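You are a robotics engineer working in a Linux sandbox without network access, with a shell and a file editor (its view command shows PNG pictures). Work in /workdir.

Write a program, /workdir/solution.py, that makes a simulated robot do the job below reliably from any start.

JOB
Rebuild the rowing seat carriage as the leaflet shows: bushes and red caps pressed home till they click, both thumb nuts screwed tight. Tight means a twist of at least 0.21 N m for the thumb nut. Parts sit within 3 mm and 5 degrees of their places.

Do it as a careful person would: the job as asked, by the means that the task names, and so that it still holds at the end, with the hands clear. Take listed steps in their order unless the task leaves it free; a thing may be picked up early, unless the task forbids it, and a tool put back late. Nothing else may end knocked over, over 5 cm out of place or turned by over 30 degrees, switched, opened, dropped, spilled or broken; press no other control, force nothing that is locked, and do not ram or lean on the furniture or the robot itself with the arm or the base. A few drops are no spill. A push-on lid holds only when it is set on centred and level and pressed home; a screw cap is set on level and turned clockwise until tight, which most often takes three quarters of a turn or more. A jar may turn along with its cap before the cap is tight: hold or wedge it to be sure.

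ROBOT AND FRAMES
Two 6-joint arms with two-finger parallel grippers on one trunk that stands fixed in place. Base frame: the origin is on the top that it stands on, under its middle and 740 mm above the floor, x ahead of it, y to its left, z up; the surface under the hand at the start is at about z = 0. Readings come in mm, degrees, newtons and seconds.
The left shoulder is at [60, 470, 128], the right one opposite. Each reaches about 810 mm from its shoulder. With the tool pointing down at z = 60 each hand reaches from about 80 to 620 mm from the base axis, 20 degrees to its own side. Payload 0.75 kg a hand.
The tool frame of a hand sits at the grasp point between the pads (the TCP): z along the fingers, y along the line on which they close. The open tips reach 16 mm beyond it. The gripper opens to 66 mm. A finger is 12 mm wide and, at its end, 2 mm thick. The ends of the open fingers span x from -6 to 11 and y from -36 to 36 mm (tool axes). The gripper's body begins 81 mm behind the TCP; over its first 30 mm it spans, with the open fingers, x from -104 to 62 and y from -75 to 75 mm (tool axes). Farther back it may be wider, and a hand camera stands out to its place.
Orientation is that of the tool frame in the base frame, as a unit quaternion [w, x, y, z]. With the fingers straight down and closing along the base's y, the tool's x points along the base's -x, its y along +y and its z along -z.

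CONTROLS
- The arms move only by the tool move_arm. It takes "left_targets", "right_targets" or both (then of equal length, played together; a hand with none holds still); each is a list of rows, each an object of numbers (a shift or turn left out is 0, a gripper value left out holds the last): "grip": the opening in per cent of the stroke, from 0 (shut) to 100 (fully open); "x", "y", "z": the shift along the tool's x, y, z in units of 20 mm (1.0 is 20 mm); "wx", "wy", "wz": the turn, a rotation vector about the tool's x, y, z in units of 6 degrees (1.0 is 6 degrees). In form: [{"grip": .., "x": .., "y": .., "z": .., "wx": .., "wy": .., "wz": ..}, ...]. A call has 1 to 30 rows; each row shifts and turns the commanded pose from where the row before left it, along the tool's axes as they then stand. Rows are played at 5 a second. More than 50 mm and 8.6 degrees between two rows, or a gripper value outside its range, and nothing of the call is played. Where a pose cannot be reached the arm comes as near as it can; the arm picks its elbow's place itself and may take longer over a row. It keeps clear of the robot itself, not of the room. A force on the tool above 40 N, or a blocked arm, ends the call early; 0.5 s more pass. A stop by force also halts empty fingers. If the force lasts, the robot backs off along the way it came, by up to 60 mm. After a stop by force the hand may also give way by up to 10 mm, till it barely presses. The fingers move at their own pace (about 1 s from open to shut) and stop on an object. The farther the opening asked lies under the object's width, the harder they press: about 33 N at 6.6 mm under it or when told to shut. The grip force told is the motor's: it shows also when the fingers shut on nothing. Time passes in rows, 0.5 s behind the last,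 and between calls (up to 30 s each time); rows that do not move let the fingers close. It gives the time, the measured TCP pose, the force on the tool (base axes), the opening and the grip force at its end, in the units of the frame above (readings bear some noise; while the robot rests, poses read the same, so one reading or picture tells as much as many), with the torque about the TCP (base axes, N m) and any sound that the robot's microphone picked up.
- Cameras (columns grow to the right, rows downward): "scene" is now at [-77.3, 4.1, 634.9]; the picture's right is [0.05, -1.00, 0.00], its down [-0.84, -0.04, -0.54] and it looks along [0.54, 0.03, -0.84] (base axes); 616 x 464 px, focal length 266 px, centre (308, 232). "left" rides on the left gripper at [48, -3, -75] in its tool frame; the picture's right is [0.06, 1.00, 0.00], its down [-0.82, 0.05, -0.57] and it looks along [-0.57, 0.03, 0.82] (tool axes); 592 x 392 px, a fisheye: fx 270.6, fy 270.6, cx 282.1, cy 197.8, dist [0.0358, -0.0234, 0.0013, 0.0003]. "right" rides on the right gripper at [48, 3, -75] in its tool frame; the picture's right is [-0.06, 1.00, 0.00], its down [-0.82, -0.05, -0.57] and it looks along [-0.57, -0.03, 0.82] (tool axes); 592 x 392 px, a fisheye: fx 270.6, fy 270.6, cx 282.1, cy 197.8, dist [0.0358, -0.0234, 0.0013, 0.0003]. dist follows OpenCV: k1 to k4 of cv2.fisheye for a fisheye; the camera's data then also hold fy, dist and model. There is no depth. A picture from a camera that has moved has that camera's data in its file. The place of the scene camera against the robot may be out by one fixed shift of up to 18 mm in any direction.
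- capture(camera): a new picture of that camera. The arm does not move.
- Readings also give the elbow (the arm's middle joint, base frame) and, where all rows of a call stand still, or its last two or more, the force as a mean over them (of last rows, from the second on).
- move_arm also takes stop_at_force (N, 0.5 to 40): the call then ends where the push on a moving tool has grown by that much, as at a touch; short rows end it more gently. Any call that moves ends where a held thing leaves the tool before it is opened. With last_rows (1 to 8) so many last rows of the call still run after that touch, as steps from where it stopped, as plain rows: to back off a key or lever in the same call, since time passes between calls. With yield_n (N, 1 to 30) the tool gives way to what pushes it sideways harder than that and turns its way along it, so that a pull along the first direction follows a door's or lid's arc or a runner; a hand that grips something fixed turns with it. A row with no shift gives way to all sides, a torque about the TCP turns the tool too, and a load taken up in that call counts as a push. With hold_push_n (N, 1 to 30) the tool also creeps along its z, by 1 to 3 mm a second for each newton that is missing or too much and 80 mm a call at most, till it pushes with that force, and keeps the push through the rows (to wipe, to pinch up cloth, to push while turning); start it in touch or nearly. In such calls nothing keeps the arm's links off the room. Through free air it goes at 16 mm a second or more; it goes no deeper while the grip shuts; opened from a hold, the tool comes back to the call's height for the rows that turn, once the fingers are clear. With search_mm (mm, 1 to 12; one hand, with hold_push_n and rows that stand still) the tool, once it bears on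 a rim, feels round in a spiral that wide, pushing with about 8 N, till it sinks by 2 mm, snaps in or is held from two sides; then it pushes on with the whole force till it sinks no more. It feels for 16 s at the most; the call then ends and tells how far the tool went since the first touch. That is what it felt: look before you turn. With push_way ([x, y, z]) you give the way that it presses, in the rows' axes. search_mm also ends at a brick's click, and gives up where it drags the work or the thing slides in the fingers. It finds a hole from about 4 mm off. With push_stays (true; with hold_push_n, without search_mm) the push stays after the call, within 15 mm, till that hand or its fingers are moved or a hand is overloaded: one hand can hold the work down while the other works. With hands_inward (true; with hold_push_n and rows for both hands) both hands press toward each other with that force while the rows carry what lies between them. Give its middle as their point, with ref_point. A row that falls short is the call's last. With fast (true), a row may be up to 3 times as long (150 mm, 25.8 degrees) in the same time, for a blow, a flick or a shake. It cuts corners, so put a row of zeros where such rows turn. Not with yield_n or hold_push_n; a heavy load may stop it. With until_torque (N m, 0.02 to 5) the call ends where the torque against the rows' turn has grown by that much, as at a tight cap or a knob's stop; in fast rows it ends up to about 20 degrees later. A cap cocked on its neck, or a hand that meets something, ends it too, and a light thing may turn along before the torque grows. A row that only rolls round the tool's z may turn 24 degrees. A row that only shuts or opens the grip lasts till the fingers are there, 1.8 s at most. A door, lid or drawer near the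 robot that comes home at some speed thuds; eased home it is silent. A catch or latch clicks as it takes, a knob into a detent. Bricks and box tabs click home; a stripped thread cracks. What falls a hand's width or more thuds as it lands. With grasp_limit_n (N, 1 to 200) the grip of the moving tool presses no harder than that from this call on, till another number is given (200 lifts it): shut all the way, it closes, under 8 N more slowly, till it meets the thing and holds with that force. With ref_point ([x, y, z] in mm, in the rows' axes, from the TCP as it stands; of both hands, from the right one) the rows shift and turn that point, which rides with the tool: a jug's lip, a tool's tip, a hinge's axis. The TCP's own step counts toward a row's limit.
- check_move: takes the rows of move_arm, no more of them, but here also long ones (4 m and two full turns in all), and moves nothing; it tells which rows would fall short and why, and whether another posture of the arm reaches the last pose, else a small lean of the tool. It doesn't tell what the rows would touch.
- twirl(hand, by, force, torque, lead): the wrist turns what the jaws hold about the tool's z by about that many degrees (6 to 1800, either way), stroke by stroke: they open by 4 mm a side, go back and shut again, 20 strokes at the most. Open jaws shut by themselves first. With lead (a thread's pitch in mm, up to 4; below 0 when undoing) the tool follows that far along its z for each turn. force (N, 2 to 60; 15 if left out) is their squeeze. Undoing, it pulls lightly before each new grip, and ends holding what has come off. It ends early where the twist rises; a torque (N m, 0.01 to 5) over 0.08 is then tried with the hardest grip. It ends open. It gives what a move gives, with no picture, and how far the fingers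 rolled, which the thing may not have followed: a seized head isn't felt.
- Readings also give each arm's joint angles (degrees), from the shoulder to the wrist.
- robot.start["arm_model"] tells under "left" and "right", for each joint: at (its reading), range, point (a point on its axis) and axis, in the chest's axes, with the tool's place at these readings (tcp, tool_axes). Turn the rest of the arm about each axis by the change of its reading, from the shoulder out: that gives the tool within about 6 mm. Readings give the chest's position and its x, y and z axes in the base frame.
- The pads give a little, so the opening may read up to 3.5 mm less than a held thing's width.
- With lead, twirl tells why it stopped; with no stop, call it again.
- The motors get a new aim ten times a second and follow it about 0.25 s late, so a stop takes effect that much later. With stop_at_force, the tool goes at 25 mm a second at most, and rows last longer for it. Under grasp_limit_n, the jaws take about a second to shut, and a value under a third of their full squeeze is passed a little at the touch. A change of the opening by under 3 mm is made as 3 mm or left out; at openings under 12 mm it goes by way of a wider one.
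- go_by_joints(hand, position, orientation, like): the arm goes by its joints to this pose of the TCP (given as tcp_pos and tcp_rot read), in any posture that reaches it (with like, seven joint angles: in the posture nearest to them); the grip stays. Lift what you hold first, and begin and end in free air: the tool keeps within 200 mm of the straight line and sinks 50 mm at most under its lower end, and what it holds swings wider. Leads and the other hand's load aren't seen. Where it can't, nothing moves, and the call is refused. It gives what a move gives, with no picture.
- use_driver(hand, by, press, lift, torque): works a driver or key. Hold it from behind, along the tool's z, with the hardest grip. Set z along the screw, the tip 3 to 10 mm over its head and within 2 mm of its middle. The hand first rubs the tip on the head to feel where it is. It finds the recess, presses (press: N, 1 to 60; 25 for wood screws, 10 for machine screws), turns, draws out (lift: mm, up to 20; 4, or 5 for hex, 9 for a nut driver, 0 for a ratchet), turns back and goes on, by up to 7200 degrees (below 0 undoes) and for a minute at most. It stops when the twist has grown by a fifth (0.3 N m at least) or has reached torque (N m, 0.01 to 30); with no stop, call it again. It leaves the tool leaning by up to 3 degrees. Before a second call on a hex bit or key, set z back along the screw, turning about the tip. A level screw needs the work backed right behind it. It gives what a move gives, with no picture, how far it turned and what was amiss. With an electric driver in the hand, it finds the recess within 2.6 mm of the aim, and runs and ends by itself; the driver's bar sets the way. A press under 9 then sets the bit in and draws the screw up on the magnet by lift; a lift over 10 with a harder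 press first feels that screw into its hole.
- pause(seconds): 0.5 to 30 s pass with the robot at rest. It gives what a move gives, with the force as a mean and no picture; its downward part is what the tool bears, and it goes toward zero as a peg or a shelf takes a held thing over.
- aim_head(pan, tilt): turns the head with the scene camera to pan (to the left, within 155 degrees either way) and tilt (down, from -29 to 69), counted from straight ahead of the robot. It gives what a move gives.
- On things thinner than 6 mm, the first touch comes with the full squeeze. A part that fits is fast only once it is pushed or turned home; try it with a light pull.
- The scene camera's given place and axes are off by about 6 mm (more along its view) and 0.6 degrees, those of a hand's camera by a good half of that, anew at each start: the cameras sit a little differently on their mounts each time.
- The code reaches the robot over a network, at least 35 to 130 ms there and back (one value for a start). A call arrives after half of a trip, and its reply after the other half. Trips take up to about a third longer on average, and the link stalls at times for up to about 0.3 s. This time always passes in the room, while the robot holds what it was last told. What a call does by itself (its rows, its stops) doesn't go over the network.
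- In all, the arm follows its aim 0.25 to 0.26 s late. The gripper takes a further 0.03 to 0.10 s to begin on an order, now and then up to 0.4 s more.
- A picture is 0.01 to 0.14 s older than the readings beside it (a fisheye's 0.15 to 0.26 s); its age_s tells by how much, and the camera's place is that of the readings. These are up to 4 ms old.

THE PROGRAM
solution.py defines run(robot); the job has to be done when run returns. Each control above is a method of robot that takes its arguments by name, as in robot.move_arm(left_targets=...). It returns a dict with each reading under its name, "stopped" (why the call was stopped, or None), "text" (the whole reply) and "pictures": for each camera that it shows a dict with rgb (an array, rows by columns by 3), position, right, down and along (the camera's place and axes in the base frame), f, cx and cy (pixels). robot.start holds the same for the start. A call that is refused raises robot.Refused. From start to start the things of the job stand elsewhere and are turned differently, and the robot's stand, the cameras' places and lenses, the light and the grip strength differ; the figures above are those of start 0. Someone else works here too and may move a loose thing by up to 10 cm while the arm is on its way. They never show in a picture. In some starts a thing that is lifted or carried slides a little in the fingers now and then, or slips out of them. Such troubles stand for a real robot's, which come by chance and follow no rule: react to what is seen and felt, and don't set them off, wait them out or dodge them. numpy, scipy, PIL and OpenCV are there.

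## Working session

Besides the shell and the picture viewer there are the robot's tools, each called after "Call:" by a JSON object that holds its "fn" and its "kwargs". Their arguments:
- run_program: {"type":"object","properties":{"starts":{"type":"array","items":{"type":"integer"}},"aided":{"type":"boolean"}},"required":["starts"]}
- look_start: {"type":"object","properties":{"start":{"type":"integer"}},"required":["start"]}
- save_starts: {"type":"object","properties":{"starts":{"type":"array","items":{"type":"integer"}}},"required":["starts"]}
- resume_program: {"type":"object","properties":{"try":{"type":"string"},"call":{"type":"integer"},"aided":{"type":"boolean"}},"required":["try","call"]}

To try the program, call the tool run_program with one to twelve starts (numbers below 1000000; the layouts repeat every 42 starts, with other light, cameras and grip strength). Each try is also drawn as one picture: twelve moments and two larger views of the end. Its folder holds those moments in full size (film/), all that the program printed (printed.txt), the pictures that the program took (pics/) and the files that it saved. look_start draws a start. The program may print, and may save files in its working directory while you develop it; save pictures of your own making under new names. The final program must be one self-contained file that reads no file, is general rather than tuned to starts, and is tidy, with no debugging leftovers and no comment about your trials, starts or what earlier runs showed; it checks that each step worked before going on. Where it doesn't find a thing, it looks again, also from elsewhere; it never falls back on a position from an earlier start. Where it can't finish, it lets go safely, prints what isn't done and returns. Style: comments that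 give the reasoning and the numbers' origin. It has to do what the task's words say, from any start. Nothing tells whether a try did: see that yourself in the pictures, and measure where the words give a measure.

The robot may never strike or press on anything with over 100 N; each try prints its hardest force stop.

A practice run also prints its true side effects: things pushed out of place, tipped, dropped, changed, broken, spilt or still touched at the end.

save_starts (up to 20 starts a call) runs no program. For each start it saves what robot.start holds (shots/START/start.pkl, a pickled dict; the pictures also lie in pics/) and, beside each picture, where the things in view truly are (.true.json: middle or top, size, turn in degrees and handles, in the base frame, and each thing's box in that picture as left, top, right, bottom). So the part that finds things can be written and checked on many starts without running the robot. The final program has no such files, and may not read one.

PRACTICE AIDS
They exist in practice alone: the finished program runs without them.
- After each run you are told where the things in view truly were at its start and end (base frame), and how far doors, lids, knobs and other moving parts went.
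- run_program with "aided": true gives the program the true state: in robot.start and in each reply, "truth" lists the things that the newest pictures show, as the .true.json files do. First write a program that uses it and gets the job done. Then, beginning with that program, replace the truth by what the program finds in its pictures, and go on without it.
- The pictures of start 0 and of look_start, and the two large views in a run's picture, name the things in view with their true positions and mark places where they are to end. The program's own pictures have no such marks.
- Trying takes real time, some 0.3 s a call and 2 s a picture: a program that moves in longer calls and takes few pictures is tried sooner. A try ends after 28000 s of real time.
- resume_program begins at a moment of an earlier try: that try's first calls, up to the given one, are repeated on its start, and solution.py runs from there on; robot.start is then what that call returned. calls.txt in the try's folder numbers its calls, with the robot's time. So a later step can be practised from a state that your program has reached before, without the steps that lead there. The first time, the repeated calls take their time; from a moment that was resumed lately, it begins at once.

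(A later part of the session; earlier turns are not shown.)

```bash
cd /workdir; cat src/60_hand.py
```

```text
# ------------------------------------------------------------------ handling

class Hand(Arm):
    """An arm that keeps clear of the room while it looks, takes and puts down."""

    MARGIN = 18.0       # kept from everything on the way; fast moves stray by about 10 mm
    TOUCH = 8.0         # the force that tells a touch from the joints' friction
    TILTS = -40, 48     # with the fingertips on the table, a greater tilt brings a camera down on it

    def __init__(self, robot, hand, room):
        super().__init__(robot, hand, room.belief)
        self.room = room
        self.origin = None      # the tool pose at which the held part was taken,
        self.as_taken = None    # and the part's pose in the tool's axes just then
        # High over its own side of the table, out of the way of the scene camera and the other arm.
        self.home = self.chain.angles(pose(self.chain.shoulder * [1, 1, 0] + [170, 0, 330], leaning(0)))

    @property
    def carried(self):
        """The held part, in the base's axes."""
        return Part(self.load.kind, self.tool() @ self.load.place)

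    def shape(self, opening):
        points = gripper_points(round(opening))
        return points if self.load is None else np.vstack([points, carry(self.load.place, self.load.kind.hull)])

    def gap(self, angles, points, floor=0.0):
        """How near these tool points, or the forearm's underside, come to anything."""
        elbow, wrist, _ = self.chain.links(angles)
        points = np.vstack([carry(self.tool(angles), points), np.linspace(wrist, elbow, 10) - 35 * Z])
        return min(self.room.clearance(points).min(), points[:, 2].min() - floor)

    def nearest(self, tool, like=0.0):
        """The joint readings for a true pose, or for the nearest one within reach, without a full turn from 'like'."""
        read = tool @ invert(self.tool(self.chain.angles(tool))) @ self.chain.pose(self.chain.angles(tool))
        angles = self.solve(shifted(tool, self.chain.drawn_in(read)))
        return np.clip(like + wrap(angles - like), self.chain.low, self.chain.high)

    def route(self, goal, points):
        """Stations on the way to these joint readings: up, across as low as is safe, and down."""
        far = max(length(self.tool(goal)[:3, 3] - self.tool()[:3, 3]) / 22, abs(goal - self.angles).max() / 9)
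        times = np.linspace(0, 1, int(far) + 3)
        direct = self.angles + times[:, None] * (goal - self.angles)
        # On a long way the empty hand passes over the tallest part, since any of them may have been moved.
        floor = SEAT_ROLLER.height if self.load is None and len(times) > 6 else 0

        def station(index, lift, pull):
            tool, t = self.tool(direct[index]), times[index]
            inward = unit((self.chain.shoulder - tool[:3, 3]) * [1, 1, 0])
            return self.nearest(shifted(tool, lift * Z + pull * min(4 * t, 4 - 4 * t, 1) * inward), direct[index])

        for pull in (0, 70, 140, 210):
            lifts = [next((lift for lift in range(0, 300, 15)
                           if self.gap(station(index, lift, pull), points, floor) >= self.MARGIN), None)
                     for index in range(1, len(times) - 1)]
            if None not in lifts:
                break
        else:
            raise Trouble("no free way for the arm")
        # Each height is reached a station early and left a station late, and the way never dips in between.
        lifts = np.array([0, 0, *lifts, 0, 0])
        lifts = np.maximum.reduce([lifts[:-2], lifts[1:-1], lifts[2:]])
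        lifts = np.minimum(np.maximum.accumulate(lifts), np.maximum.accumulate(lifts[::-1])[::-1])
        way = [(0, lifts[0] / 2), *enumerate(lifts), (-1, lifts[-1] / 2)]
        return [station(index, lift, pull) for index, lift in way] + [goal]

    def travel(self, goal, opening=None):
        """Go to these joint readings through free air."""
        opening = opening if self.load is None else None
        if abs(goal - self.angles).max() < 1 and abs((opening or self.width) - self.width) < 3:
            return
        points = self.shape(max(opening or 0, self.width))
        if not self.sure and self.gap(self.angles, points) > 8:
            self.jump(self.angles)
        if not self.swing(self.route(goal, points), opening=opening):
            raise Trouble(self.reading["stopped"])

    def rest(self):
        self.travel(self.home)

    def settle(self, goal, tolerance=0.6):
        """Go straight to a near pose, then set right by the wrist what the large joints have missed."""
        if not self.sure:
            self.jump(self.angles)
        aim, leans = goal, (1.0, 0.0)
        for _ in range(6):
            if not self.slide(aim, 8, leans):
                raise Trouble(self.reading["stopped"])
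            miss = carry(goal, self.focus) - carry(self.tool(), self.focus)
            say("   settle", miss, step_to(goal, self.tool())[3:])  #DEV
            high_enough = abs(miss[2]) < 3.5
            if high_enough and length(miss[:2]) < tolerance:
                return
            aim, leans = shifted(goal, -miss[2] * high_enough * Z), (self.LEAN, self.LEAN)
            tolerance += 0.2
        if length(miss) > 8:
            raise Trouble("the arm does not get where it should")

    def lowered(self, angles, depth):
        """These joint readings, after the shoulder alone has brought the tool down by so much."""
        return angles + np.eye(6)[1] * np.degrees(depth / (500 * self.chain.levers(angles)[0]))

    def raised(self, tool, height):
        """The pose from which the shoulder alone brings the tool down to this one."""
        return self.tool(self.lowered(self.solve(tool), -height))

    def reach(self, goal, enough, force=TOUCH):
        """Go straight toward a pose until something is touched. Gives the way left to go along the tool.

        The joints' friction can feign a touch or hold the arm short, so it goes on for as long
        as it gets any farther and more than 'enough' is left.
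        """
        left = np.inf
        for _ in range(6):
            self.slide(goal, pace=5, stop_at_force=force)
            miss = carry(goal, self.focus) - carry(self.tool(), self.focus)
            left, before = miss @ goal[:3, 2], left
            say("   reach", miss, step_to(goal, self.tool())[3:], self.reading[self.hand + "_force"], (self.reading["stopped"] or "")[:5], *[l for l in self.reading["text"].splitlines() if "heard" in l])  #DEV
            self.check_load()
            if self.clicked or left < enough or left > before - 1:
                break
        return left

    def withdraw(self, distance, way=None):
        """Back off along the fingers or, with a load, straight up."""
        tool = self.tool()
        if way is None:
            way = -tool[:3, 2] if self.load is None else Z
        if not self.slide(self.tool(self.nearest(shifted(tool, distance * way), self.angles))):
            raise Trouble(self.reading["stopped"])

    def get_clear(self):
        """Back off until there is room all round. Where the robot bars the usual way, go by the roomiest one."""
        for _ in range(4):
            points = self.shape(self.width)
            if self.gap(self.angles, points) < self.MARGIN:
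                try:
                    self.withdraw(30)
                except Trouble:
                    self.withdraw(30, max(unit(spokes(8) + Z), key=lambda way: self.room.clearance(
                        carry(shifted(self.tool(), 15 * way), points)).min()))

    def awkwardness(self, tool, points, skip=None, back=(0, 15, 40)):
        """A cost for working at this pose, from the joints' limits and the room left round the gripper."""
        line = [shifted(tool, -distance * tool[:3, 2]) for distance in back]
        angles = [self.solve(line[0], 1), self.solve(line[-1], 1)]
        slack = min(map(self.chain.slack, angles))
        barred = any(length(step_to(tool, other) * [0.4, 0.4, 0.2, 1, 1, 1]) < 28 for other in self.barred)
        if slack < 1 or barred or abs(angles[0][5] - angles[1][5]) > 90:
            return np.inf
        gap = self.room.clearance(np.array([carry(place, points) for place in line]), skip).min()
        roll = abs(angles[0][5]) / 300 + abs(angles[0][5] - self.angles[5]) / 500
        return 2 * ramp(slack, 14, 0) ** 2 + roll + (max(12 - gap, 0) / 5) ** 2 + 8 * ramp(gap, 5.5, 1)

    # -------------------------------------------------------------- looking

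    def look(self):
        """A picture in which the held part, too, is marked as hiding the room."""
        view = self.picture()
        if self.load is not None:
            self.see_load(view)
            view.cover(view.pixels(carry(invert(self.mount()) @ self.load.place, self.load.kind.hull)))
        return view

    def look_from(self, tool, opening=STROKE):
        """Take a picture from this tool pose or, to be safe, from farther back along the fingers or higher up."""
        points, best = self.shape(opening), (np.inf, None)
        for shift in [*np.outer(range(0, 250, 15), -tool[:3, 2]), *np.outer(range(15, 400, 15), Z)]:
            if length(shift) < best[0]:
                angles = self.nearest(shifted(tool, shift))
                gap = self.gap(angles, points)
                # Beside something tall no height gives the full margin, and a third of it has to do.
                cost = length(shift) + 8 * max(self.MARGIN - gap, 0)
                best = (cost, angles) if gap > self.MARGIN / 3 and cost < best[0] else best
        if best[1] is not None:
            self.travel(best[1], opening)
        return self.look()

    def look_down(self, point, height, aside=0.0):
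        """A picture of a point's surroundings from above. The camera sees best a little ahead of the fingers."""
        axes = leaning(heading(point - self.chain.shoulder) + aside)
        return self.look_from(pose(point + axes @ [0.2 * height, 0, -height], axes))

    def fit_load(self, view):
        """The held part's pose in the fingers, and the share of its edges that fit.

        It can slide along the fingers and turn about their closing line.
        """
        load, pivot = self.load, pose([PAD_X, 0, TIP - 5])
        # The plate's weight also twists it in the pads, and a knob turns until two of its ribs lie on each.
        spread = np.array([1.5, 0.3, 1.5, 3 if load.kind is PLATE else 0.5, 1.3, 6 if load.kind.flutes else 0.4])
        held = invert(pivot) @ self.as_taken
        squared = Part(load.kind, nudge(pivot, step_to(load.place @ invert(held), pivot) * (spread > 1)) @ held)
        place, share = fit_part(view, self.mount(), squared, spread, pivot[:3, 3])
        # A larger slide is believed only if it fits clearly better and leaves the part between the fingertips.
        for scale, reaches in (([2, 1, 2, 1.5, 4, 1], (7, 5, 3, 2)), ([3.5, 1, 3.5, 3, 12, 1], (20, 12, 5, 3, 2))):
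            if share < 0.78:
                wider = fit_part(view, self.mount(), squared, spread * scale, pivot[:3, 3], reaches)
                if wider[1] > share + 0.12 and load.kind.distance(carry(invert(wider[0]), [PAD_X, 0, TIP - 2])) < 2:
                    place, share = wider
        return place, share

    def see_load(self, view):
        """Learn how the part sits in the fingers and, if it may have fallen before, which way up it is."""
        self.check_load()
        load = self.load
        place, share = self.fit_load(view)
        if load.kind in self.room.upset and share > 0.45 and wrong_end(view, self.mount(), load.kind, place):
            say("   wrong end in the fingers", share)  #DEV
            load.place = self.as_taken = Part(load.kind, self.as_taken).turned(180 * Y)
            place, share = self.fit_load(view)
        say("   load", load.kind.name, share, place[:3, 3], place[:3, 2] * 57.3, self.width)  #DEV
        if share > 0.45:
            load.place, load.close = place, True
        elif load.kind is PLATE and not load.close:
            raise Trouble("the side plate is not seen in the fingers")

    def see_frame(self, view):
        """Refine the belief from the outline of the frame. True if it was seen."""
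        belief, lid = self.belief, self.room.lid
        view = view.without(self.room.silhouettes(view, self.room.on_frame()))
        strength = any_change if lid else to_wood

        def edges_of(place):
            return covered_edges(place, lid.place) if lid else DECK_EDGES

        def place_of(state):
            return invert(self.camera(state)) @ belief.frame(state)

        start = search_edges(view, edges_of(place_of(belief.mean)), place_of, belief.mean, belief.cov, greyness(view))
        fit = max((fit_edges(view, edges_of, place_of, belief.mean, belief.cov, (4, 2.5, 1.5), strength, state)
                   for state in (start, belief.mean)), key=lambda fit: fit.share)
        before = invert(belief.frame()) @ self.tool()  #DEV
        keep("frame", view, eye=view.pose, result=invert(place_of(fit.state)), share=fit.share)  #DEV
        if fit.share > 0.52:
            belief.mean, belief.cov = fit.state, fit.cov
        say("   frame", self.hand, fit.share, fit.count, step_to(invert(belief.frame()) @ self.tool(), before))  #DEV
        return fit.share > 0.52

    def get_bearings(self):
        """Look at the frame from several postures, which shows the errors of the joints."""
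        seen = 0
        for yaw, tilt in ((0, 0), (-45, 10), (45, 25)):
            middle = carry(self.belief.frame(), DECK * Z)
            for more in range(0, 45, 5):
                axes = leaning(heading(middle - self.chain.shoulder) + yaw, tilt + more)
                tool = pose(middle - (150 + more) * axes[:, 2], axes)
                if self.chain.slack(self.solve(tool)) > 3:
                    break
            self.belief.loosen("frame", [0.2, 0.2, 0.1])
            seen += self.see_frame(self.look_from(tool))
        if seen < 2:
            raise Trouble(f"the {self.hand} hand's camera does not find the frame")

    # -------------------------------------------------------------- taking and putting down

    @staticmethod
    def grasp(part, yaw, tilt):
        """The tool pose that takes a round part across its axis, or the side plate by the middle of its flange."""
        kind = part.kind
        if kind is PLATE:
            axes = leaning(yaw, tilt)
            flange = [kind.half[0] - kind.thickness / 2, 0, kind.thickness + 7.5]
            return part.place @ pose(flange - axes @ [PAD_X, 0, TIP - 5], axes)
        hold = kind.holds[0 if part.lies or part.axis[2] > 0 else -1]
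        depth = min((kind.height - hold) / 2, 5)
        # A part that lies is taken by its middle, unless one end is the wider.
        off_middle = (hold + depth - kind.height / 2) * (part.axis * (kind.side < 90) if part.lies else Z)
        if kind.flutes and not part.lies:
            yaw -= (yaw - heading(part.place[:3, 0]) + 22.5) % 45 - 22.5
        axes = leaning(yaw, tilt)
        # A nut is taken on the wrist's axis, about which it will be turned.
        tool = pose(part.middle + off_middle - axes @ [0 if kind.flutes else PAD_X, 0, TIP - depth], axes)
        lowest = carry(tool, finger_corners(0, 1)[:4])[:, 2].min()
        return shifted(tool, max(part.middle[2] - kind.rise(part.axis) + 1.5 - lowest, 0) * Z)

    @staticmethod
    def above(part, tool, gap):
        """The tool drawn back along the fingers until their tips are this far above the part's top."""
        top = carry(part.place, part.kind.hull)[:, 2].max()
        return shifted(tool, (top + gap - carry(tool, TIP * Z)[2]) / tool[2, 2] * tool[:3, 2])

    @staticmethod
    def skew(kind, axis):
        """The tool's tilt at which a part stands upright that has this axis in the tool's axes."""
        tilt = heading([-axis[2], -axis[0]])
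        return wrap(2 * tilt) / 2 if kind.reversible else tilt

    def grasp_cost(self, part, yaw, tilt):
        """A part taken askew has to be stood up and taken again; one taken upside down, to be laid down before that."""
        if part.kind is PLATE:
            return abs(tilt) / 8
        skew = self.skew(part.kind, part.axis @ leaning(yaw, tilt))
        # A part that falls up to 7 degrees short of upright rights itself when it is let go.
        beyond = max(self.TILTS[0] - skew, skew - self.TILTS[1]) - 7
        if beyond < 0:
            return 3 * (abs(skew) > 6) + abs(skew) / 20 + (part.lies and tilt > 24)
        return 16 + tilt / 50 if beyond < 90 else np.inf

    def best_grasp(self, part, limit=np.inf, failed=()):
        """Cost, yaw and tilt of the least awkward grasp, if it costs less than the limit.

        A grasp costs more for each of the failed tool poses that it is turned like, or only tilted like.
        """
        if part.kind is PLATE:
            yaws = [90, -90]
        elif part.lies:
            yaws = heading(part.axis) + np.array([0, 180])
        else:
            yaws = heading(part.middle - self.chain.shoulder) + np.arange(-165, 166, 15)
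        points, best = gripper_points(round(part.kind.opening)), (limit, None, None)
        for cost, *grasp in sorted((self.grasp_cost(part, yaw, tilt), yaw, tilt)
                                   for yaw in yaws for tilt in (0, 12, -12, 24, -24, 36, *self.TILTS)):
            if cost >= best[0]:
                break
            tool = self.grasp(part, *grasp)
            cost += self.awkwardness(tool, points, part)
            for other in failed:
                cost += 6 * (length(step_to(tool, other)[3:]) < 20) + 2 * (length(tool[:3, 2] - other[:3, 2]) < 0.15)
            if cost < best[0]:
                best = cost, *grasp
        return best

    def grip(self, opening):
        self.play([{"grip": float(np.clip(100 * opening / STROKE, 0, 100))}])

    def holds(self, kind):
        """Whether the fingers are as far apart as this kind of part keeps them; the pads give by up to 3.5 mm."""
        return self.width > max(kind.widths[0] - 5, 1.5) and "left the tool" not in (self.reading["stopped"] or "")

    def check_load(self):
        if self.load is not None and not self.holds(self.load.kind):
            raise Trouble(f"the {self.load.kind.name} has slipped from the fingers")

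    def take(self, part, tool):
        """Close the fingers on a part from a pose close above it."""
        self.settle(self.above(part, tool, 7), 1.5)
        self.clicked = False
        short = self.reach(tool, 3)
        if short < -3:
            self.settle(tool, 1.5)
        # Fingers that have come down on something beside the part may still be low enough to take it.
        above_tips = carry(part.place, part.kind.hull)[:, 2].max() - carry(self.tool(), TIP * Z)[2]
        if short > (9 if above_tips > 7 and part.kind is not PLATE else 4):
            raise Trouble(f"the fingers met something above the {part.kind.name}")
        self.grip(0)
        say("   grip", self.width, self.reading[self.hand + "_grip_force"], self.reading[self.hand + "_force"])  #DEV
        if not self.holds(part.kind) or self.width > part.kind.widths[1] + 2:
            self.grip(part.kind.opening)
            raise Trouble(f"the fingers missed the {part.kind.name}")
        # Closing centres the part between the pads and squares it to them.
        miss = step_to(invert(self.tool()) @ tool, pose()) * [1, 0, 1, 0, 1, 0]
        self.origin, self.as_taken = tool, nudge(pose(), miss) @ invert(tool) @ part.place
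        self.load = Part(part.kind, self.as_taken)

    def let_go(self):
        """Open the fingers and draw them back over the part's top."""
        part, self.load = self.carried, None
        self.grip(self.width + 11)
        self.withdraw(length(self.above(part, self.tool(), 22)[:3, 3] - self.tool()[:3, 3]))

    def setting_down(self, foot, yaw):
        """The tool pose, with this heading, in which the held part stands on a point or, if it cannot, lies there."""
        load = self.load
        tilt = self.skew(load.kind, load.axis)
        if not self.TILTS[0] - 15 < tilt < self.TILTS[1] + 15:
            tilt -= 90 * np.sign(tilt)
        axes = leaning(yaw, np.clip(tilt, *self.TILTS))
        return pose(foot + load.kind.rise(axes @ load.axis) * Z - axes @ load.middle, axes)

    def as_left(self, tool):
        """The held part as it will rest when it is let go at this tool pose."""
        part = Part(self.load.kind, tool @ self.load.place)
        part.ends_known = part.lies     # the ends of one that stands are easily told again
        axes = turn(Z * heading(part.axis)) @ turn(Y * part.kind.side * part.lies)
        middle = part.middle * [1, 1, 0] + part.kind.rise(axes[:, 2]) * Z
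        part.place = pose(middle - axes[:, 2] * part.kind.height / 2, axes)
        return part

    def put_down(self, foot, yaw):
        self.travel(self.solve(self.setting_down(foot + 25 * Z, yaw)))
        self.look()
        if self.reach(self.setting_down(foot - 8 * Z, yaw), 10, force=5) > 16:
            raise Trouble(f"something is in the way of the {self.load.kind.name}")
        self.room.loose.append(self.as_left(self.tool()))
        self.let_go()

    def put_back(self):
        self.travel(self.nearest(shifted(self.origin, 50 * Z)))
        self.reach(shifted(self.origin, -5 * Z), 7, force=5)
        self.let_go()
```

```bash
cd /workdir; cat src/30_arm.py
```

```text
# ------------------------------------------------------------------ the gripper

STROKE = 66.0
TIP = 16.4      # the fingertips' reach beyond the TCP
PAD_X = 2.5     # the middle of a fingertip's width, along the tool's x

# Sections through a finger, measured in the hand cameras' pictures: z, the span in x,
# and how far its inner and outer face lie outside half the opening.
FINGER = np.array([[TIP, -2, 8, 0, 2.5], [-25, -17, 18, 4, 20], [-44, -25, 26, 6, 27],
                   [-58, -27, 25, 7, 28], [-81, -22, 22, 7, 28]])


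def finger_corners(width, side):
    return np.array([[x, side * (width / 2 + y), z]
                     for z, *spans in FINGER for x in spans[:2] for y in spans[2:]])


@cache
def gripper_points(width):
    """Points on the fingers and the gripper's body, dense enough that no pin or flange fits between them."""
    points = []
    for z in np.arange(TIP, -71, -7.5):
        x0, x1, inner, outer = (np.interp(-z, -FINGER[:, 0], FINGER[:, column]) for column in range(1, 5))
        points += [[x, side * (width / 2 + y), z] for side in (-1, 1)
                   for x in np.linspace(x0, x1, int((x1 - x0) / 13) + 2)
                   for y in np.linspace(inner, outer, int((outer - inner) / 13) + 2)]
    # The rail's face and back, the two cameras' faces and backs, and the wrist.
    for grid in ((range(-24, 25, 8), np.linspace(-75, 75, 19), [-71]), ((-24, 24), range(-75, 76, 25), (-90, -111)),
                 (range(38, 63, 8), np.linspace(-15, 15, 5), [-67]), ((38, 62), (-15, 15), [-100]),
                 (range(-104, -53, 10), range(-35, 36, 10), [-88]), ((-104, -80, -55), (-35, 0, 35), [-135]),
                 ((-40, 40), (-40, 40), (-160, -220))):
        points += product(*grid)
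    return np.array(points, float)


def leaning(yaw, tilt=0.0):
    """Tool axes for fingers that point down, tilted toward the heading yaw, and close across it."""
    return turn(Z * yaw) @ turn(Y * (180 - tilt))


def finger_edges(width):
    """The sharp edges of both fingers that stand out against the table in the hand's camera."""
    edges = []
    for side in (-1, 1):
        near, far, root, back, knuckle = (
            [x, side * (width / 2 + y), z] for x, y, z in
            [(7.69, -0.1, 16.44), (-1.94, -0.14, 16.44), (-24.95, 6.27, -46.7),
             (7.69, 2.32, 16.44), (14.81, 17.33, -18.8)])
        edges += [straight(near, far, -side * Y, 1.8), straight(far, root, -side * Y),
                  straight(back, knuckle, X + side * Y, 2.8)]
    return joined(edges)


def nominal_mount(hand):
    """Pose of a hand's camera in the tool frame: the stated one, with its usual decimals."""
    side = 1 if hand == "right" else -1
    axes = np.array([[-0.0597 * side, 0.9982, -0.0002 * side], [-0.8168, -0.0489 * side, -0.5748],
                     [-0.5738, -0.0342 * side, 0.8183]]).T
    return pose([48, 2.9 * side, -74.7], Rotation.from_matrix(axes).as_matrix())


# ------------------------------------------------------------------ the arms

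def read_pose(reading, hand):
    w, x, y, z = reading[hand + "_tcp_rot"]
    return pose(reading[hand + "_tcp_pos"], Rotation.from_quat([x, y, z, w]).as_matrix())


class Chain:
    """Kinematics of one arm, elbow up.

    Its angles: azimuth, the upper arm's lean from the vertical, elbow, forearm
    roll, wrist pitch, tool roll.
    """

    NEAR = 90.0     # the wrist keeps this far from the shoulder's upright axis, where the azimuth would flip

    def __init__(self, start, hand):
        model = {key: np.array(value, float) for key, value in start["arm_model"][hand].items()}
        real = model["range"][:, 1] > model["range"][:, 0]
        points, axes = model["point"][real] + start["chest position"], model["axis"][real]
        tcp = model["tcp"] + start["chest position"]
        self.shoulder = points[1]
        self.upper, self.fore, self.hand = length(np.diff([*points[[1, 2, 4]], tcp], axis=0))
        angles = self.angles(pose(tcp, model["tool_axes"].T))
        across = turn(Z * angles[0]) @ Y
        own_axes = [Z, across, across, points[4] - points[2], across, tcp - points[4]]
        signs = np.sign((axes * own_axes).sum(1))
        ends = angles[:, None] + signs[:, None] * (model["range"][real] - model["at"][real, None])
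        self.low, self.high = ends.min(1), ends.max(1)
        # Stay clear of the stretched elbow and the straight wrist, where small moves need large turns,
        # and leave the tool some roll for corrections.
        self.low[2], self.low[4] = 17, 12
        self.low[5], self.high[5] = -166, 166

    def links(self, angles):
        """The elbow's and the wrist's place, and the tool's axes."""
        forearm = turn(Z * angles[0]) @ turn(Y * (angles[1] + angles[2]))
        elbow = self.shoulder + self.upper * (forearm @ turn(-Y * angles[2]))[:, 2]
        return (elbow, elbow + self.fore * forearm[:, 2],
                forearm @ turn(Z * angles[3]) @ turn(Y * angles[4]) @ turn(Z * angles[5]))

    def pose(self, angles):
        _, wrist, axes = self.links(angles)
        return pose(wrist + self.hand * axes[:, 2], axes)

    def angles(self, tool):
        """The angles for a pose; out of reach, the arm is stretched toward it."""
        wrist = tool[:3, 3] - self.hand * tool[:3, 2] - self.shoulder
        cosine = (wrist @ wrist - self.upper ** 2 - self.fore ** 2) / (2 * self.upper * self.fore)
        elbow = np.arccos(np.clip(cosine, -1, 1))
        lean = (np.arctan2(length(wrist[:2]), wrist[2])
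                - np.arctan2(self.fore * np.sin(elbow), self.upper + self.fore * np.cos(elbow)))
        azimuth, lean, elbow = heading(wrist), np.degrees(lean), np.degrees(elbow)
        rest = (turn(Z * azimuth) @ turn(Y * (lean + elbow))).T @ tool[:3, :3]
        return np.array([azimuth, lean, elbow, heading(rest[:2, 2]), off_upright(rest[:, 2]),
                         heading([-rest[2, 0], rest[2, 1]])])

    def drawn_in(self, tool):
        """The level shift along the arm that brings a pose within reach."""
        wrist = tool[:3, 3] - self.hand * tool[:3, 2] - self.shoulder
        reach = (self.upper + self.fore) * np.cos(np.radians(self.low[2] / 2 + 1.5))
        out, farthest = length(wrist[:2]), np.sqrt(max(reach ** 2 - wrist[2] ** 2, 200 ** 2))
        return unit(wrist * [1, 1, 0]) * (np.clip(out, self.NEAR + 15, farthest) - out)

    def slack(self, angles):
        """The least distance of any joint from the end of its range, with 4 mm of the wrist's way as a degree."""
        out = np.sin(np.radians(np.cumsum(angles[1:3]))) @ [self.upper, self.fore]
        return min(*(angles - self.low), *(self.high - angles), (out - self.NEAR) / 4)

    def levers(self, angles):
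        """The tool's level distance from the shoulder and the elbow, in 500 and 300 mm."""
        upper, fore, hand = np.sin(np.radians(np.cumsum(angles[[1, 2, 4]]))) * [self.upper, self.fore, self.hand]
        return np.array([(upper + fore + hand) / 500, (fore + hand) / 300])


class Belief:
    """One Gaussian belief about the frame's place and about the errors of arms and cameras."""

    # The spread of each quantity before anything is seen, from the robot's description.
    SHARED = {"frame": [30, 30, 8], "scene": [9, 9, 11, 0.6, 0.6, 0.6]}
    PER_ARM = {"joints": [1.5, 2, 2, 2.5, 2.5, 2.5], "base": [3, 3, 3, 0.2, 0.2, 0], "sag": [0.5, 0.5],
               "play": [0.1] * 6, "mount": [2.7, 2.1, 3.5, 0.3, 0.3, 0.3], "drift": [0.6] * 3 + [0.2] * 3}

    def __init__(self):
        spreads = dict(self.SHARED)
        spreads.update({(hand, name): spread for hand in ("left", "right") for name, spread in self.PER_ARM.items()})
        ends = np.cumsum([len(spread) for spread in spreads.values()])
        self.at = {key: slice(end - len(spread), end) for (key, spread), end in zip(spreads.items(), ends)}
        self.spread = np.concatenate(list(spreads.values())).astype(float)
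        self.mean, self.cov = np.zeros(ends[-1]), np.diag(self.spread ** 2)

    def forget(self, key, kept):
        """Let a quantity fade back toward its prior."""
        at = self.at[key]
        self.mean[at] *= kept
        self.cov[at] *= kept
        self.cov[:, at] *= kept
        self.cov[at, at] += np.diag((1 - kept ** 2) * self.spread[at] ** 2)

    def loosen(self, key, spread):
        self.cov[self.at[key], self.at[key]] += np.diag(np.square(spread))

    def frame(self, state=None):
        x, y, yaw = (self.mean if state is None else state)[self.at["frame"]]
        return pose([x, y, 0], turn(Z * yaw))


class Arm:
    """One arm: where its tool truly is, and how to bring it somewhere despite sag and friction."""

    # A joint comes to rest short of its command by about this much friction, and gravity
    # adds this much at the shoulder and the elbow for each unit of Chain.levers.
    FRICTION = np.array([0.3, 0.72, 0.45, 0.16, 0.09, 0.25])
    SAG = np.array([1.3, 0.48])
    STIFFNESS = np.array([4.5] * 3 + [1.25] * 3)            # N m for each degree that a joint is held off its aim
    LEAST = np.array([0.04, 0.12, 0.04, 0.03, 0.03, 0.1])   # smaller moves of a joint are left out
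    LEAN = 1.3          # how far the tool may lean so that a large joint need not move

    def __init__(self, robot, hand, belief):
        self.robot, self.hand, self.belief = robot, hand, belief
        self.chain, self.mount0 = Chain(robot.start, hand), nominal_mount(hand)
        self.stated_mount = invert(read_pose(robot.start, hand)) @ View(robot.start["pictures"][hand]).pose
        self.reading = robot.start
        self.clicked = False                    # whether a click was heard since this was last cleared
        self.angles = self.chain.angles(read_pose(robot.start, hand))
        self.command = read_pose(robot.start, hand)     # the commanded pose, which rows are relative to,
        self.sure = False                               # and whether it is known exactly
        self.way = np.zeros(6)                  # the way in which each joint moved last
        # Each joint's lag as (offset, friction), refined from where its moves end.
        self.lag = np.c_[np.zeros(6), self.FRICTION]
        self.lag_cov = np.array([np.diag([0.15 ** 2, (0.3 * band) ** 2]) for band in self.FRICTION])
        self.bias = np.zeros((2, 6))            # what is left of the lag in the present posture, for either way
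        self.barred = []                        # tool poses at which the robot would not go on
        self.load = None                        # the Part in the fingers, in the tool's axes

    @property
    def width(self):
        return self.reading[self.hand + "_width"]

    @property
    def twist(self):
        """The torque with which the tool turns its load clockwise."""
        return -read_pose(self.reading, self.hand)[:3, 2] @ self.reading[self.hand + "_torque"]

    @property
    def focus(self):
        """The point of the tool that has to be exact: the held part's underside, or else the fingertips."""
        return TIP * Z if self.load is None else self.load.place[:3, 3]

    def tool(self, angles=None, state=None):
        """The tool's true pose when the joints read these angles."""
        angles = self.angles if angles is None else angles
        state = self.belief.mean if state is None else state
        joints, base, sag, play, drift = (state[self.belief.at[self.hand, name]]
                                          for name in ("joints", "base", "sag", "play", "drift"))
        true = angles + joints + play * self.way
        true[1:3] += sag * self.chain.levers(angles)
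        foot = pose(self.chain.shoulder)
        return nudge(nudge(foot, base) @ invert(foot) @ self.chain.pose(true), drift)

    def mount(self, state=None):
        return nudge(self.mount0, (self.belief.mean if state is None else state)[self.belief.at[self.hand, "mount"]])

    def camera(self, state=None):
        return self.tool(state=state) @ self.mount(state)

    def solve(self, goal, rounds=4):
        """The joint readings at which the tool truly has this pose."""
        angles = self.chain.angles(goal)
        for _ in range(rounds):
            angles = self.chain.angles(goal @ invert(self.tool(angles)) @ self.chain.pose(angles))
        return angles

    def note(self, reading):
        angles = self.chain.angles(read_pose(reading, self.hand))
        change = angles - self.angles
        # What the model leaves unexplained changes over some 20 degrees of the large joints.
        self.belief.forget((self.hand, "drift"), 0.97 * np.exp(-length(change / [20, 20, 20, 40, 40, 90])))
        self.reading, self.angles = reading, angles
        self.clicked |= bool(re.search(r"heard:.*(snap|click)", reading["text"]))

    def dragging(self, angles):
        """The way and strength of each joint's friction. The shoulder's grows with its load."""
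        return self.way * [1, self.chain.levers(angles)[0], 1, 1, 1, 1]

    def trailing(self, angles):
        """How far the joints come to rest beyond their commands."""
        lag = np.where(self.way > 0, *self.bias) + self.lag[:, 0] - self.dragging(angles) * self.lag[:, 1]
        lag[1:3] += self.SAG * self.chain.levers(angles) * (1 if self.load is None else self.load.kind.burden)
        return lag

    def jump(self, angles):
        """Go by the joints, which also makes the commanded pose known."""
        self.way = np.where(abs(angles - self.angles) > 0.7, np.sign(angles - self.angles), 0)
        self.bias[:] = 0
        goal = self.chain.pose(angles - self.trailing(angles))
        x, y, z, w = Rotation.from_matrix(goal[:3, :3]).as_quat()
        try:
            self.note(self.robot.go_by_joints(hand=self.hand, position=goal[:3, 3].tolist(), orientation=[w, x, y, z],
                                              like=list(self.reading[self.hand + "_joint angles"])))
            self.command, self.sure = goal, not self.reading["stopped"]
        except self.robot.Refused:
            say("   jump refused", angles)  #DEV
            self.sure = False

    def lose_command(self):
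        """After a stop or a push of its own, the robot commands about what holds the arm where it is."""
        self.way, self.bias = np.zeros(6), np.zeros((2, 6))
        self.command, self.sure = self.chain.pose(self.angles - self.trailing(self.angles)), False

    def rows_to(self, goal):
        """Rows that take the command to this pose; a row may hold 50 mm and 8.6 degrees."""
        step = step_to(goal, self.command)
        count = int(max(length(step[:3]) / 49, length(step[3:]) / 8.4)) + 1
        rows = []
        for _ in range(count):
            own = (step.reshape(2, 3) / count) @ self.command[:3, :3] / [[20], [6]]
            rows.append(dict(zip(("x", "y", "z", "wx", "wy", "wz"), own.ravel().tolist())))
            self.command = nudge(self.command, step / count)
        return rows

    def play(self, rows, **options):
        """Send rows, 30 at a time; True if all were played."""
        for first in range(0, len(rows), 30):
            self.note(self.robot.move_arm(**{self.hand + "_targets": rows[first:first + 30]}, **options))
            if "out of reach" in self.reading["text"]:
                self.lose_command()
                # A single row is the last of its call anyway.
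                if len(rows) > 1:
                    self.barred.append(self.tool())
                    raise Trouble("the arm is in its own way")
            if self.reading["stopped"] or "hold_push_n" in options:
                self.lose_command()
            if self.reading["stopped"]:
                return False
        return True

    def follow(self, path, opening=None, **options):
        """Move the joints through these readings, one a row, and let them settle. True if nothing stopped them."""
        rows, line, at = [], [self.command], self.angles
        aim = self.chain.angles(self.command)
        for angles in path:
            moves = abs(angles - at) > self.LEAST
            self.way, at = np.where(moves, np.sign(angles - at), self.way), np.where(moves, angles, at)
            aim = np.where(moves, at - self.trailing(at), aim)
            rows += self.rows_to(self.chain.pose(aim))
            line += [nudge(line[-1], t * step_to(self.command, line[-1])) for t in np.linspace(0.2, 1, 5)]
        rows.append({})
        if opening is not None:
            rows[0]["grip"] = float(np.clip(100 * opening / STROKE, 0, 100))
        way = self.way
        played = self.play(rows, **options)
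        if not played and "row's line" in self.reading["stopped"]:
            # After a touch the command goes back along its line until the tool barely presses.
            self.way = way
            barely = self.chain.pose(self.angles - self.trailing(self.angles))
            self.command = min(line, key=lambda command: length(command[:3, 3] - barely[:3, 3]))
        return played

    def learn_lag(self, before, wanted):
        """Kalman update of each joint's lag from where it came to rest after a clear move through free air."""
        for joint in np.flatnonzero(((wanted - before) * self.way > 1) & (wanted[2] > 35)):
            effect = np.array([1, -self.dragging(wanted)[joint]])
            gain = self.lag_cov[joint] @ effect
            gain /= effect @ gain + (0.1 + 0.25 * self.FRICTION[joint]) ** 2
            self.lag[joint] += gain * np.clip(self.angles[joint] - wanted[joint], -0.5, 0.5)
            self.lag_cov[joint] += 0.02 ** 2 * np.diag([1, 0.2]) - np.outer(gain, effect @ self.lag_cov[joint])

    def swing(self, stations, **options):
        """Move through joint readings, evenly in between, with a soft start and stop."""
        stations = np.array([self.angles, *stations])
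        self.bias[:] = 0
        cost = [0.0]
        for a, b in zip(stations, stations[1:]):
            shift = length(np.diff([self.chain.pose(a + t * (b - a))[:3, 3] for t in (0, 0.5, 1)], axis=0)).sum()
            spin = length(step_to(self.chain.pose(b), self.chain.pose(a))[3:])
            cost.append(cost[-1] + max(shift / 40, spin / 7.5, abs(b - a).max() / 7.5, 1e-3))
        times = np.linspace(0, 1, int(cost[-1]) + 4)[1:]
        done = np.cumsum(np.minimum(np.minimum(np.arange(len(times)), np.arange(len(times))[::-1]) + 0.5, 2))
        path = np.array([np.interp(done / done[-1] * cost[-1], cost, joint) for joint in stations.T]).T
        played = self.follow(path, **options)
        if played and self.sure:
            self.learn_lag(path[-4:][0], path[-1])
        return played

    def spared(self, angles, last, leans):
        """Readings that put the focus where these do, but leave azimuth and elbow as they last were.

        The large joints stick and then slip by some millimetres; the wrist does not. It makes up for them
        as long as that leans the tool by no more than the given degrees.
        """
        moves = slopes(lambda angles: self.chain.pose(angles) @ pose(self.focus), angles)
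        kept, large, others = [0, 1, 2, 5], [0, 2], [1, 3, 4, 5]
        changes = np.eye(6)[:, large]
        changes[others] = -np.linalg.lstsq(moves[np.ix_(kept, others)], moves[np.ix_(kept, large)])[0]
        most = leans / np.maximum(length((moves[3:] @ changes).T), abs(changes).max(0) / 3)
        return angles + changes @ np.clip((last - angles)[large], -most, most)

    def line_to(self, goal, pace, leans=(LEAN, LEAN)):
        """Joint readings, from the present ones on, that take the tool straight to a true pose by pace mm at most."""
        here, path = self.tool(), [self.angles]
        step = step_to(goal, here)
        count = int(max(length(step[:3]) / pace, length(step[3:]) / 5)) + 2
        done = np.cumsum(np.r_[np.ones(count - 1), 0.4])
        for t in done / done[-1]:
            path.append(self.spared(self.solve(nudge(here, step * t)), path[-1], np.array(leans)))
        return path

    def slide(self, goal, pace=15.0, leans=(LEAN, LEAN), **options):
        """Move the tool straight to a true pose. True if nothing stopped it."""
        path = self.line_to(goal, pace, leans)
        played = self.follow(path[1:], **options)
        if played:
            # What a large joint misses is mostly friction, and holds for that way alone. What the wrist
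            # misses is partly sag, and tells nothing when it may touch something.
            telling = np.array([self.way > 0, self.way < 0], float)
            telling[:, 3:] = np.maximum(telling[:, 3:], 0.4) * ("stop_at_force" not in options)
            moved = abs(path[-1] - path[0]) > self.LEAST
            self.bias += telling * moved * np.clip(0.7 * (self.angles - path[-1]), -1, 1)
        return played

    def bear_down(self, goal, force):
        """Move to a pose at which something holds the tool up, press straight down with this force, and ease off.

        Aiming deeper would bend the soft wrist and shove the tool sideways. Instead each joint is aimed
        as far beyond its place as its share of the load bends it.
        """
        path = self.line_to(goal, 4)
        levers = -np.degrees(slopes(lambda angles: self.tool(angles) @ pose(self.focus), path[-1])[2]) / 1000
        loads = force * np.array([0.15, 0.3, 0.5, 0.75, 1, 1, 1, 0.5, 0])
        self.follow([*path[1:], *(path[-1] + np.outer(loads, levers / self.STIFFNESS))])

    def roll(self, by, pace=24.0, **options):
        """Turn the last joint alone, by at most pace degrees a row. True if nothing stopped it."""
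        count = int(abs(by) / pace) + 1
        self.command, self.way[5] = self.command @ pose(axes=turn(Z * by)), np.sign(by)
        return self.play([{"wz": by / count / 6}] * count, **options)

    def picture(self):
        """A view from this hand's camera, with the fingers marked as hiding the room."""
        view = View(self.robot.capture(camera=self.hand)["pictures"][self.hand])
        # The arm creeps on a little after a move; the picture tells the readings that go with it.
        self.angles = self.chain.angles(view.pose @ invert(self.stated_mount))
        view.pose = self.camera()
        for side in (-1, 1):
            corners = finger_corners(self.width, side)[:-4]
            between = (corners[:, None] + corners[None]) / 2
            pixels = view.pixels(carry(invert(self.mount()), between.reshape(-1, 3)))
            # The fingers' roots and the gripper's body fill the picture's lower corners.
            view.cover(np.vstack([pixels, view.centre + [side * 300, 200], [pixels[pixels[:, 1].argmax(), 0], 400]]))
        return view

    def find_fingers(self, picture):
        """Learn how the camera sits on the hand from the fingers in its picture."""
        view, edges, belief = View(picture), finger_edges(self.width), self.belief

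        def place_of(state):
            return invert(self.mount(state))

        dark = -np.log(view.rgb.mean(-1) + 25)
        start = search_edges(view, edges, place_of, belief.mean, belief.cov, dark, (5, 4, 3, 2))
        fit = fit_edges(view, lambda _: edges, place_of, belief.mean, belief.cov, (4, 3, 2, 1.5), to_lighter, start)
        if fit.share > 0.6:
            belief.mean, belief.cov = fit.state, fit.cov
        return fit.share > 0.6
```

```bash
cd /workdir; cat dev/x9.py; cat src/10_base.py; cat src/40_things.py; cat src/47_plate.py
```

```text
# snap thresholds under a straight push; grasps of the side plate
def _truth(job,name):
    T=job.robot.truth or []
    return [(t['centre'],t['tilt']) for t in T if name in t['name'] and t['centre'][2]>30]
def _caps(job):
    hand=job.right
    for step in STEPS[-2:]:
        job.mounted,job.home,job.tried,job.turned=None,False,[],0.
        job.fetch(CAP); yaw=job.aim(step)
        hand.reach(job.holding_at(step,step.seat+step.proud-3,yaw),4,force=6)
        if hand.carried.place[2,3]>step.pin.top-2: job.feel_for_pin(8)
        say('SET',hand.clicked,_truth(job,'cap'))
        hand.load=None; job.mount(step); hand.grip(29); hand.withdraw(30); hand.look()
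        top=step.seat+CAP.height
        yaw=job.best_yaw(step,lambda yaw:job.tips_at(step,top,yaw),6,())
        hand.travel(hand.nearest(job.tips_at(step,top+28,yaw)),6)
        hand.settle(hand.raised(job.tips_at(step,top+step.proud,yaw),7))
        path=hand.line_to(job.tips_at(step,top+2,yaw),4); hand.follow(path[1:]); seat=path[-1]
        levers=-np.degrees(slopes(lambda a:hand.tool(a)@pose(hand.focus),seat)[2])/1000
        hand.clicked=False
        for F in (8,14,18,22,26,30,34,38):
            ok=hand.follow([seat+(F-2)*levers/hand.STIFFNESS,seat+F*levers/hand.STIFFNESS,seat+F*levers/hand.STIFFNESS])
            say('PUSH',F,hand.clicked,hand.reading['right_force'],(hand.reading['stopped'] or '')[20:80],hand.width,carry(invert(job.belief.frame())@hand.tool(),TIP*Z+PAD_X*X)-[step.pin.x,step.pin.y,0],_truth(job,'cap'))
            if not ok or hand.clicked: break
        hand.withdraw(20)
        for F in (30,45,55):
            if F>30 and hand.clicked: break
            hand.settle(hand.raised(job.tips_at(step,top+step.proud,yaw),7))
            hand.bear_down(job.tips_at(step,top,yaw),F)
            say('BEAR',F,hand.clicked,hand.reading['right_force'],(hand.reading['stopped'] or '')[20:80],hand.width,_truth(job,'cap'))
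            hand.withdraw(20)
def _plate(job):
    hand=job.right; grasp=Hand.grasp
    for dz,dy in ((0,0),(2,0),(4,0),(0,3),(0,-3),(0,0)):
        def g(part,yaw,tilt):
            t=grasp(part,yaw,tilt)
            return shifted(t,dz*part.axis+dy*part.place[:3,1]) if part.kind is PLATE else t
        Hand.grasp=staticmethod(g)
        try:
            job.pick_plate(); w=hand.width; f=hand.reading['right_force']; t=_truth(job,'plate')
            hand.withdraw(30); hand.picture()
            say('PLATE',dz,dy,w,f,t,hand.width,hand.reading['right_force'],_truth(job,'side plate'))
            try: hand.look()
            except Trouble: pass
            hand.put_back(); job.overview()
        except Trouble as e: say('TROUBLE',e); job.overview()
    Hand.grasp=staticmethod(grasp)
def _run(robot):
    robot=logged(robot); job=Job(robot); job.survey()
    flat=any(t['name']=='side plate' and t['centre'][2]<13 for t in robot.start['truth'])
    if flat: _plate(job)
    else: _caps(job)
    job.finish()
"""Rebuild the rowing seat carriage as its leaflet shows."""
import re
from collections import namedtuple
from contextlib import suppress
from copy import copy
from functools import cache, cached_property
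from itertools import combinations, product, repeat

import cv2
import numpy as np
from scipy.spatial.transform import Rotation

X, Y, Z = np.eye(3)


# ------------------------------------------------------------------ geometry
# Lengths are in mm and angles in degrees. A pose is a 4 x 4 matrix; a step is
# six numbers, a shift and a rotation vector, both in the parent's axes.

def turn(vector):
    return cv2.Rodrigues(np.radians(vector, dtype=float))[0]


def turn_of(axes):
    return np.degrees(cv2.Rodrigues(np.ascontiguousarray(axes))[0].ravel())


def pose(position=(0, 0, 0), axes=np.eye(3)):
    result = np.eye(4)
    result[:3, :3], result[:3, 3] = axes, position
    return result


def invert(place):
    return pose(-place[:3, 3] @ place[:3, :3], place[:3, :3].T)


def carry(place, points):
    return np.asarray(points, float) @ place[:3, :3].T + place[:3, 3]


def nudge(place, step):
    return pose(place[:3, 3] + step[:3], turn(step[3:]) @ place[:3, :3])


def shifted(place, shift):
    return pose(place[:3, 3] + shift, place[:3, :3])


def step_to(goal, place):
    return np.r_[goal[:3, 3] - place[:3, 3], turn_of(goal[:3, :3] @ place[:3, :3].T)]


def length(vector):
    return np.linalg.norm(vector, axis=-1)


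def unit(vector):
    return vector / (length(vector)[..., None] + 1e-12)


def heading(vector):
    return np.degrees(np.arctan2(vector[1], vector[0]))


def wrap(angle):
    return (angle + 180) % 360 - 180


def off_upright(axis):
    return np.degrees(np.arccos(np.clip(axis[2], -1, 1)))


def ramp(value, zero, one):
    return np.clip((value - zero) / (one - zero), 0, 1)


def spokes(count):
    """Level unit vectors, evenly spread round the circle."""
    angle = np.arange(count) * 2 * np.pi / count
    return np.c_[np.cos(angle), np.sin(angle), 0 * angle]


def slopes(place_of, state):
    """How the pose place_of(state) changes with each entry of the state."""
    here = place_of(state)
    return np.array([step_to(place_of(state + d), here) for d in 0.05 * np.eye(len(state))]).T / 0.05


class Trouble(Exception):
    """A step cannot be done as things stand."""


# ------------------------------------------------------------------ shapes
# Each has a hull of points, and tells the signed distance of points given in its own axes.

class Box:
    def __init__(self, low, high):
        self.low, self.high = np.array(low, float), np.array(high, float)
        self.hull = np.array(list(product(*zip(self.low, self.high))))

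    def distance(self, points):
        beyond = np.maximum(self.low - points, points - self.high)
        return length(np.maximum(beyond, 0)) + np.minimum(beyond.max(-1), 0)


class Post:
    def __init__(self, radius, height):
        self.radius, self.height = radius, height
        self.hull = np.vstack([radius * spokes(10) + z * Z for z in (0, height)])

    def distance(self, points):
        half = self.height / 2
        beyond = np.stack([length(points[..., :2]) - self.radius, abs(points[..., 2] - half) - half], -1)
        return length(np.maximum(beyond, 0)) + np.minimum(beyond.max(-1), 0)


# ------------------------------------------------------------------ the frame
# Sizes were measured in close pictures. The frame's axes: origin on the table under
# its middle, x toward the side of the thick axles, y along its length.

DECK = 28.0                                     # top of the frame's plate
DECK_HALF = np.array([59.6, 95.6])              # where grey meets the tray's wood
TRAY_HALF = np.array([73.0, 109.0])
# A part whose underside is below "smooth" is 13 mm past its pin's last shoulder, and can no longer cock on it.
Pin = namedtuple("Pin", "x y radius top smooth")
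AXLES = [Pin(13.5, side * 70.0, 6.0, 101.5, 74.0) for side in (1, -1)]
THIN_PINS = [Pin(-36.5, side * 36.0, 4.0, 104.5, 86.0) for side in (1, -1)]
ALL_PINS = Pin(0.0, 0.0, 0.0, 104.5, 98.0)      # the side plate goes over all four at once


def rectangle(half, height):
    corners = np.array([[1, 1], [-1, 1], [-1, -1], [1, -1], [1, 1]]) * half
    return joined([straight([*a, height], [*b, height], [*unit(a + b), 0]) for a, b in zip(corners, corners[1:])])


DECK_EDGES = rectangle(DECK_HALF, DECK)

# The part of the table that the arms can reach, as a grid of 4 mm cells.
CELL = 4.0
CORNER = np.array([-120.0, -640.0])
GROUND = np.stack(np.meshgrid(*map(np.arange, CORNER, [760, 640], [CELL] * 2), [0.0], indexing="ij"), -1)[:, :, 0]
FROM_SHOULDER = np.hypot(GROUND[..., 0] - 60, abs(GROUND[..., 1]) - 470)
UNDER_ARMS = (FROM_SHOULDER < 112) | ((GROUND[..., 0] < 30) & (abs(GROUND[..., 1]) > 390))    # their feet and clamps
IN_REACH = (FROM_SHOULDER < 730) & (abs(GROUND[..., 1]) < 560) & ~UNDER_ARMS


def cells_of(points):
    cells = np.clip(((points[..., :2] - CORNER) / CELL).round().astype(int), 0, np.array(GROUND.shape[:2]) - 1)
    return cells[..., 0], cells[..., 1]


def greyness(view):
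    return ramp(-view.tones[..., :2].sum(-1), 0.12, 0.3)


def brownness(view):
    return ramp(view.tones[..., 0], 0.04, 0.14) * ramp(view.tones[..., 1], -0.1, 0)


def best_rectangle(layers, yaws):
    """Place and yaw of the best match of (map, half size, rim only, weight) layers on the grid."""
    offsets = np.stack(np.mgrid[-35:36, -35:36], -1) * CELL
    best = -np.inf, None, None
    for yaw in yaws:
        local, score = abs(offsets @ turn(Z * yaw)[:2, :2]), 0
        for image, half, rim, weight in layers:
            inside = (half - local).min(-1)
            kernel = ((inside > 0) & (inside < (rim or np.inf))).astype(np.float32)
            score = score + weight * cv2.filter2D(image, -1, kernel / kernel.sum(), borderType=cv2.BORDER_CONSTANT)
        cell = np.unravel_index(score.argmax(), score.shape)
        if score[cell] > best[0]:
            best = score[cell], GROUND[cell][:2], yaw
    return best


def spot_frame(view):
    """Rough place and yaw of the frame: a grey plate in a brown rim. None if there is none."""
    pixels = view.project(GROUND + Z * DECK)
    grey, brown = sample(greyness(view), pixels), sample(brownness(view), pixels)
    score, place, yaw = best_rectangle([(grey, DECK_HALF, 0, 1), (brown - grey, TRAY_HALF, 13, 1)], range(-90, 90, 6))
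    return np.r_[place, yaw] if score > 1.0 else None


# ------------------------------------------------------------------ the side plate

class Plate:
    """The side plate. Its axes: origin in the middle of its underside, x toward the flange, y along its length."""

    name, tint, flutes, hub, mark, burden = "side plate", "grey", 0, 0, None, 1.45
    half = np.array([59.0, 95.0])
    thickness, height, hole = 4.0, 22.0, 4.4
    widths, opening = (thickness, thickness), 17.0

    def __init__(self):
        self.boxes = [Box([*-self.half, 0], [*self.half, self.thickness]),
                      Box([self.half[0] - self.thickness, -self.half[1], 0], [*self.half, self.height])]
        sheet = np.array(list(product(np.linspace(-1, 1, 7), np.linspace(-1, 1, 11), [0]))) * [*self.half, 0]
        self.hull = np.vstack([sheet, sheet[-11:] + self.height * Z])

    def distance(self, points):
        return np.minimum(*(box.distance(points) for box in self.boxes))

    def edges(self, place):
        """The outline and the holes, for a camera in which the plate has this pose."""
        eye, ring = invert(place)[:3, 3], spokes(14)
        found = [Edges([pin.x, pin.y, self.thickness] + self.hole * ring, np.cross(Z, ring), -ring)
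                 for pin in AXLES + THIN_PINS]
        for box in self.boxes:
            for start, end in combinations(box.hull, 2):
                # Of the two faces that meet in an edge of the outline, one is seen and one is not.
                faces = np.where(start == box.high, 1, -1) * (start == end)
                if abs(faces).sum() == 2 and ((eye - start) * faces > 0).sum() == 1 and length(end - start) > 5:
                    found.append(straight(start, end, faces, 6, 3.5))
        edges = joined(found)
        hidden, sight = np.zeros(len(edges.points), bool), eye - edges.points + 1e-9
        for box in self.boxes:
            entry, leave = np.sort([(end - edges.points) / sight for end in (box.low, box.high)], 0)
            hidden |= np.maximum(entry.max(1), 0.002) < leave.min(1)
        return only(edges, ~hidden)


PLATE = Plate()
# Seen only from afar, the plate may have its flange on either side and lean on something.
ROUGH_PLATE = Box([*-PLATE.half - 8, -10], [*PLATE.half + 8, 45])


def covered_edges(place, lid):
    """The outline of the frame with the side plate at the pose lid, for a camera in which the frame has this pose.

    Where the plate is seen against the frame's own grey its edge is too faint, and is left out.
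    """
    eye, plate = invert(place)[:3, 3], PLATE.edges(place @ lid)

    def clear_of(half, height, edges):
        crossing = eye + (edges.points - eye) * (height - eye[2]) / (edges.points[:, 2:] - eye[2])
        return only(edges, (abs(crossing[:, :2]) > half + 1).any(1))

    return joined([clear_of(DECK_HALF, DECK, plate._replace(points=carry(lid, plate.points))),
                   clear_of(PLATE.half, lid[2, 3], clear_of(PLATE.half, lid[2, 3] + PLATE.thickness, DECK_EDGES))])


def spot_plate(view, where):
    """Rough place and yaw of a grey sheet with wood all round it, within the cells 'where'. None if there is none."""
    pixels = view.project(GROUND + 12 * Z)
    grey = sample(likeness(view, PLATE.tint) * view.usable, pixels) * where
    wood = sample(np.maximum(view.table, brownness(view)) * view.usable, pixels)
    score, place, yaw = best_rectangle([(grey - wood, PLATE.half, 0, 1), (wood - grey, PLATE.half + 18, 16, 1)],
                                       range(-90, 90, 6))
    return pose([*place, 9], turn(Z * yaw)) if score > 0.6 else None
```

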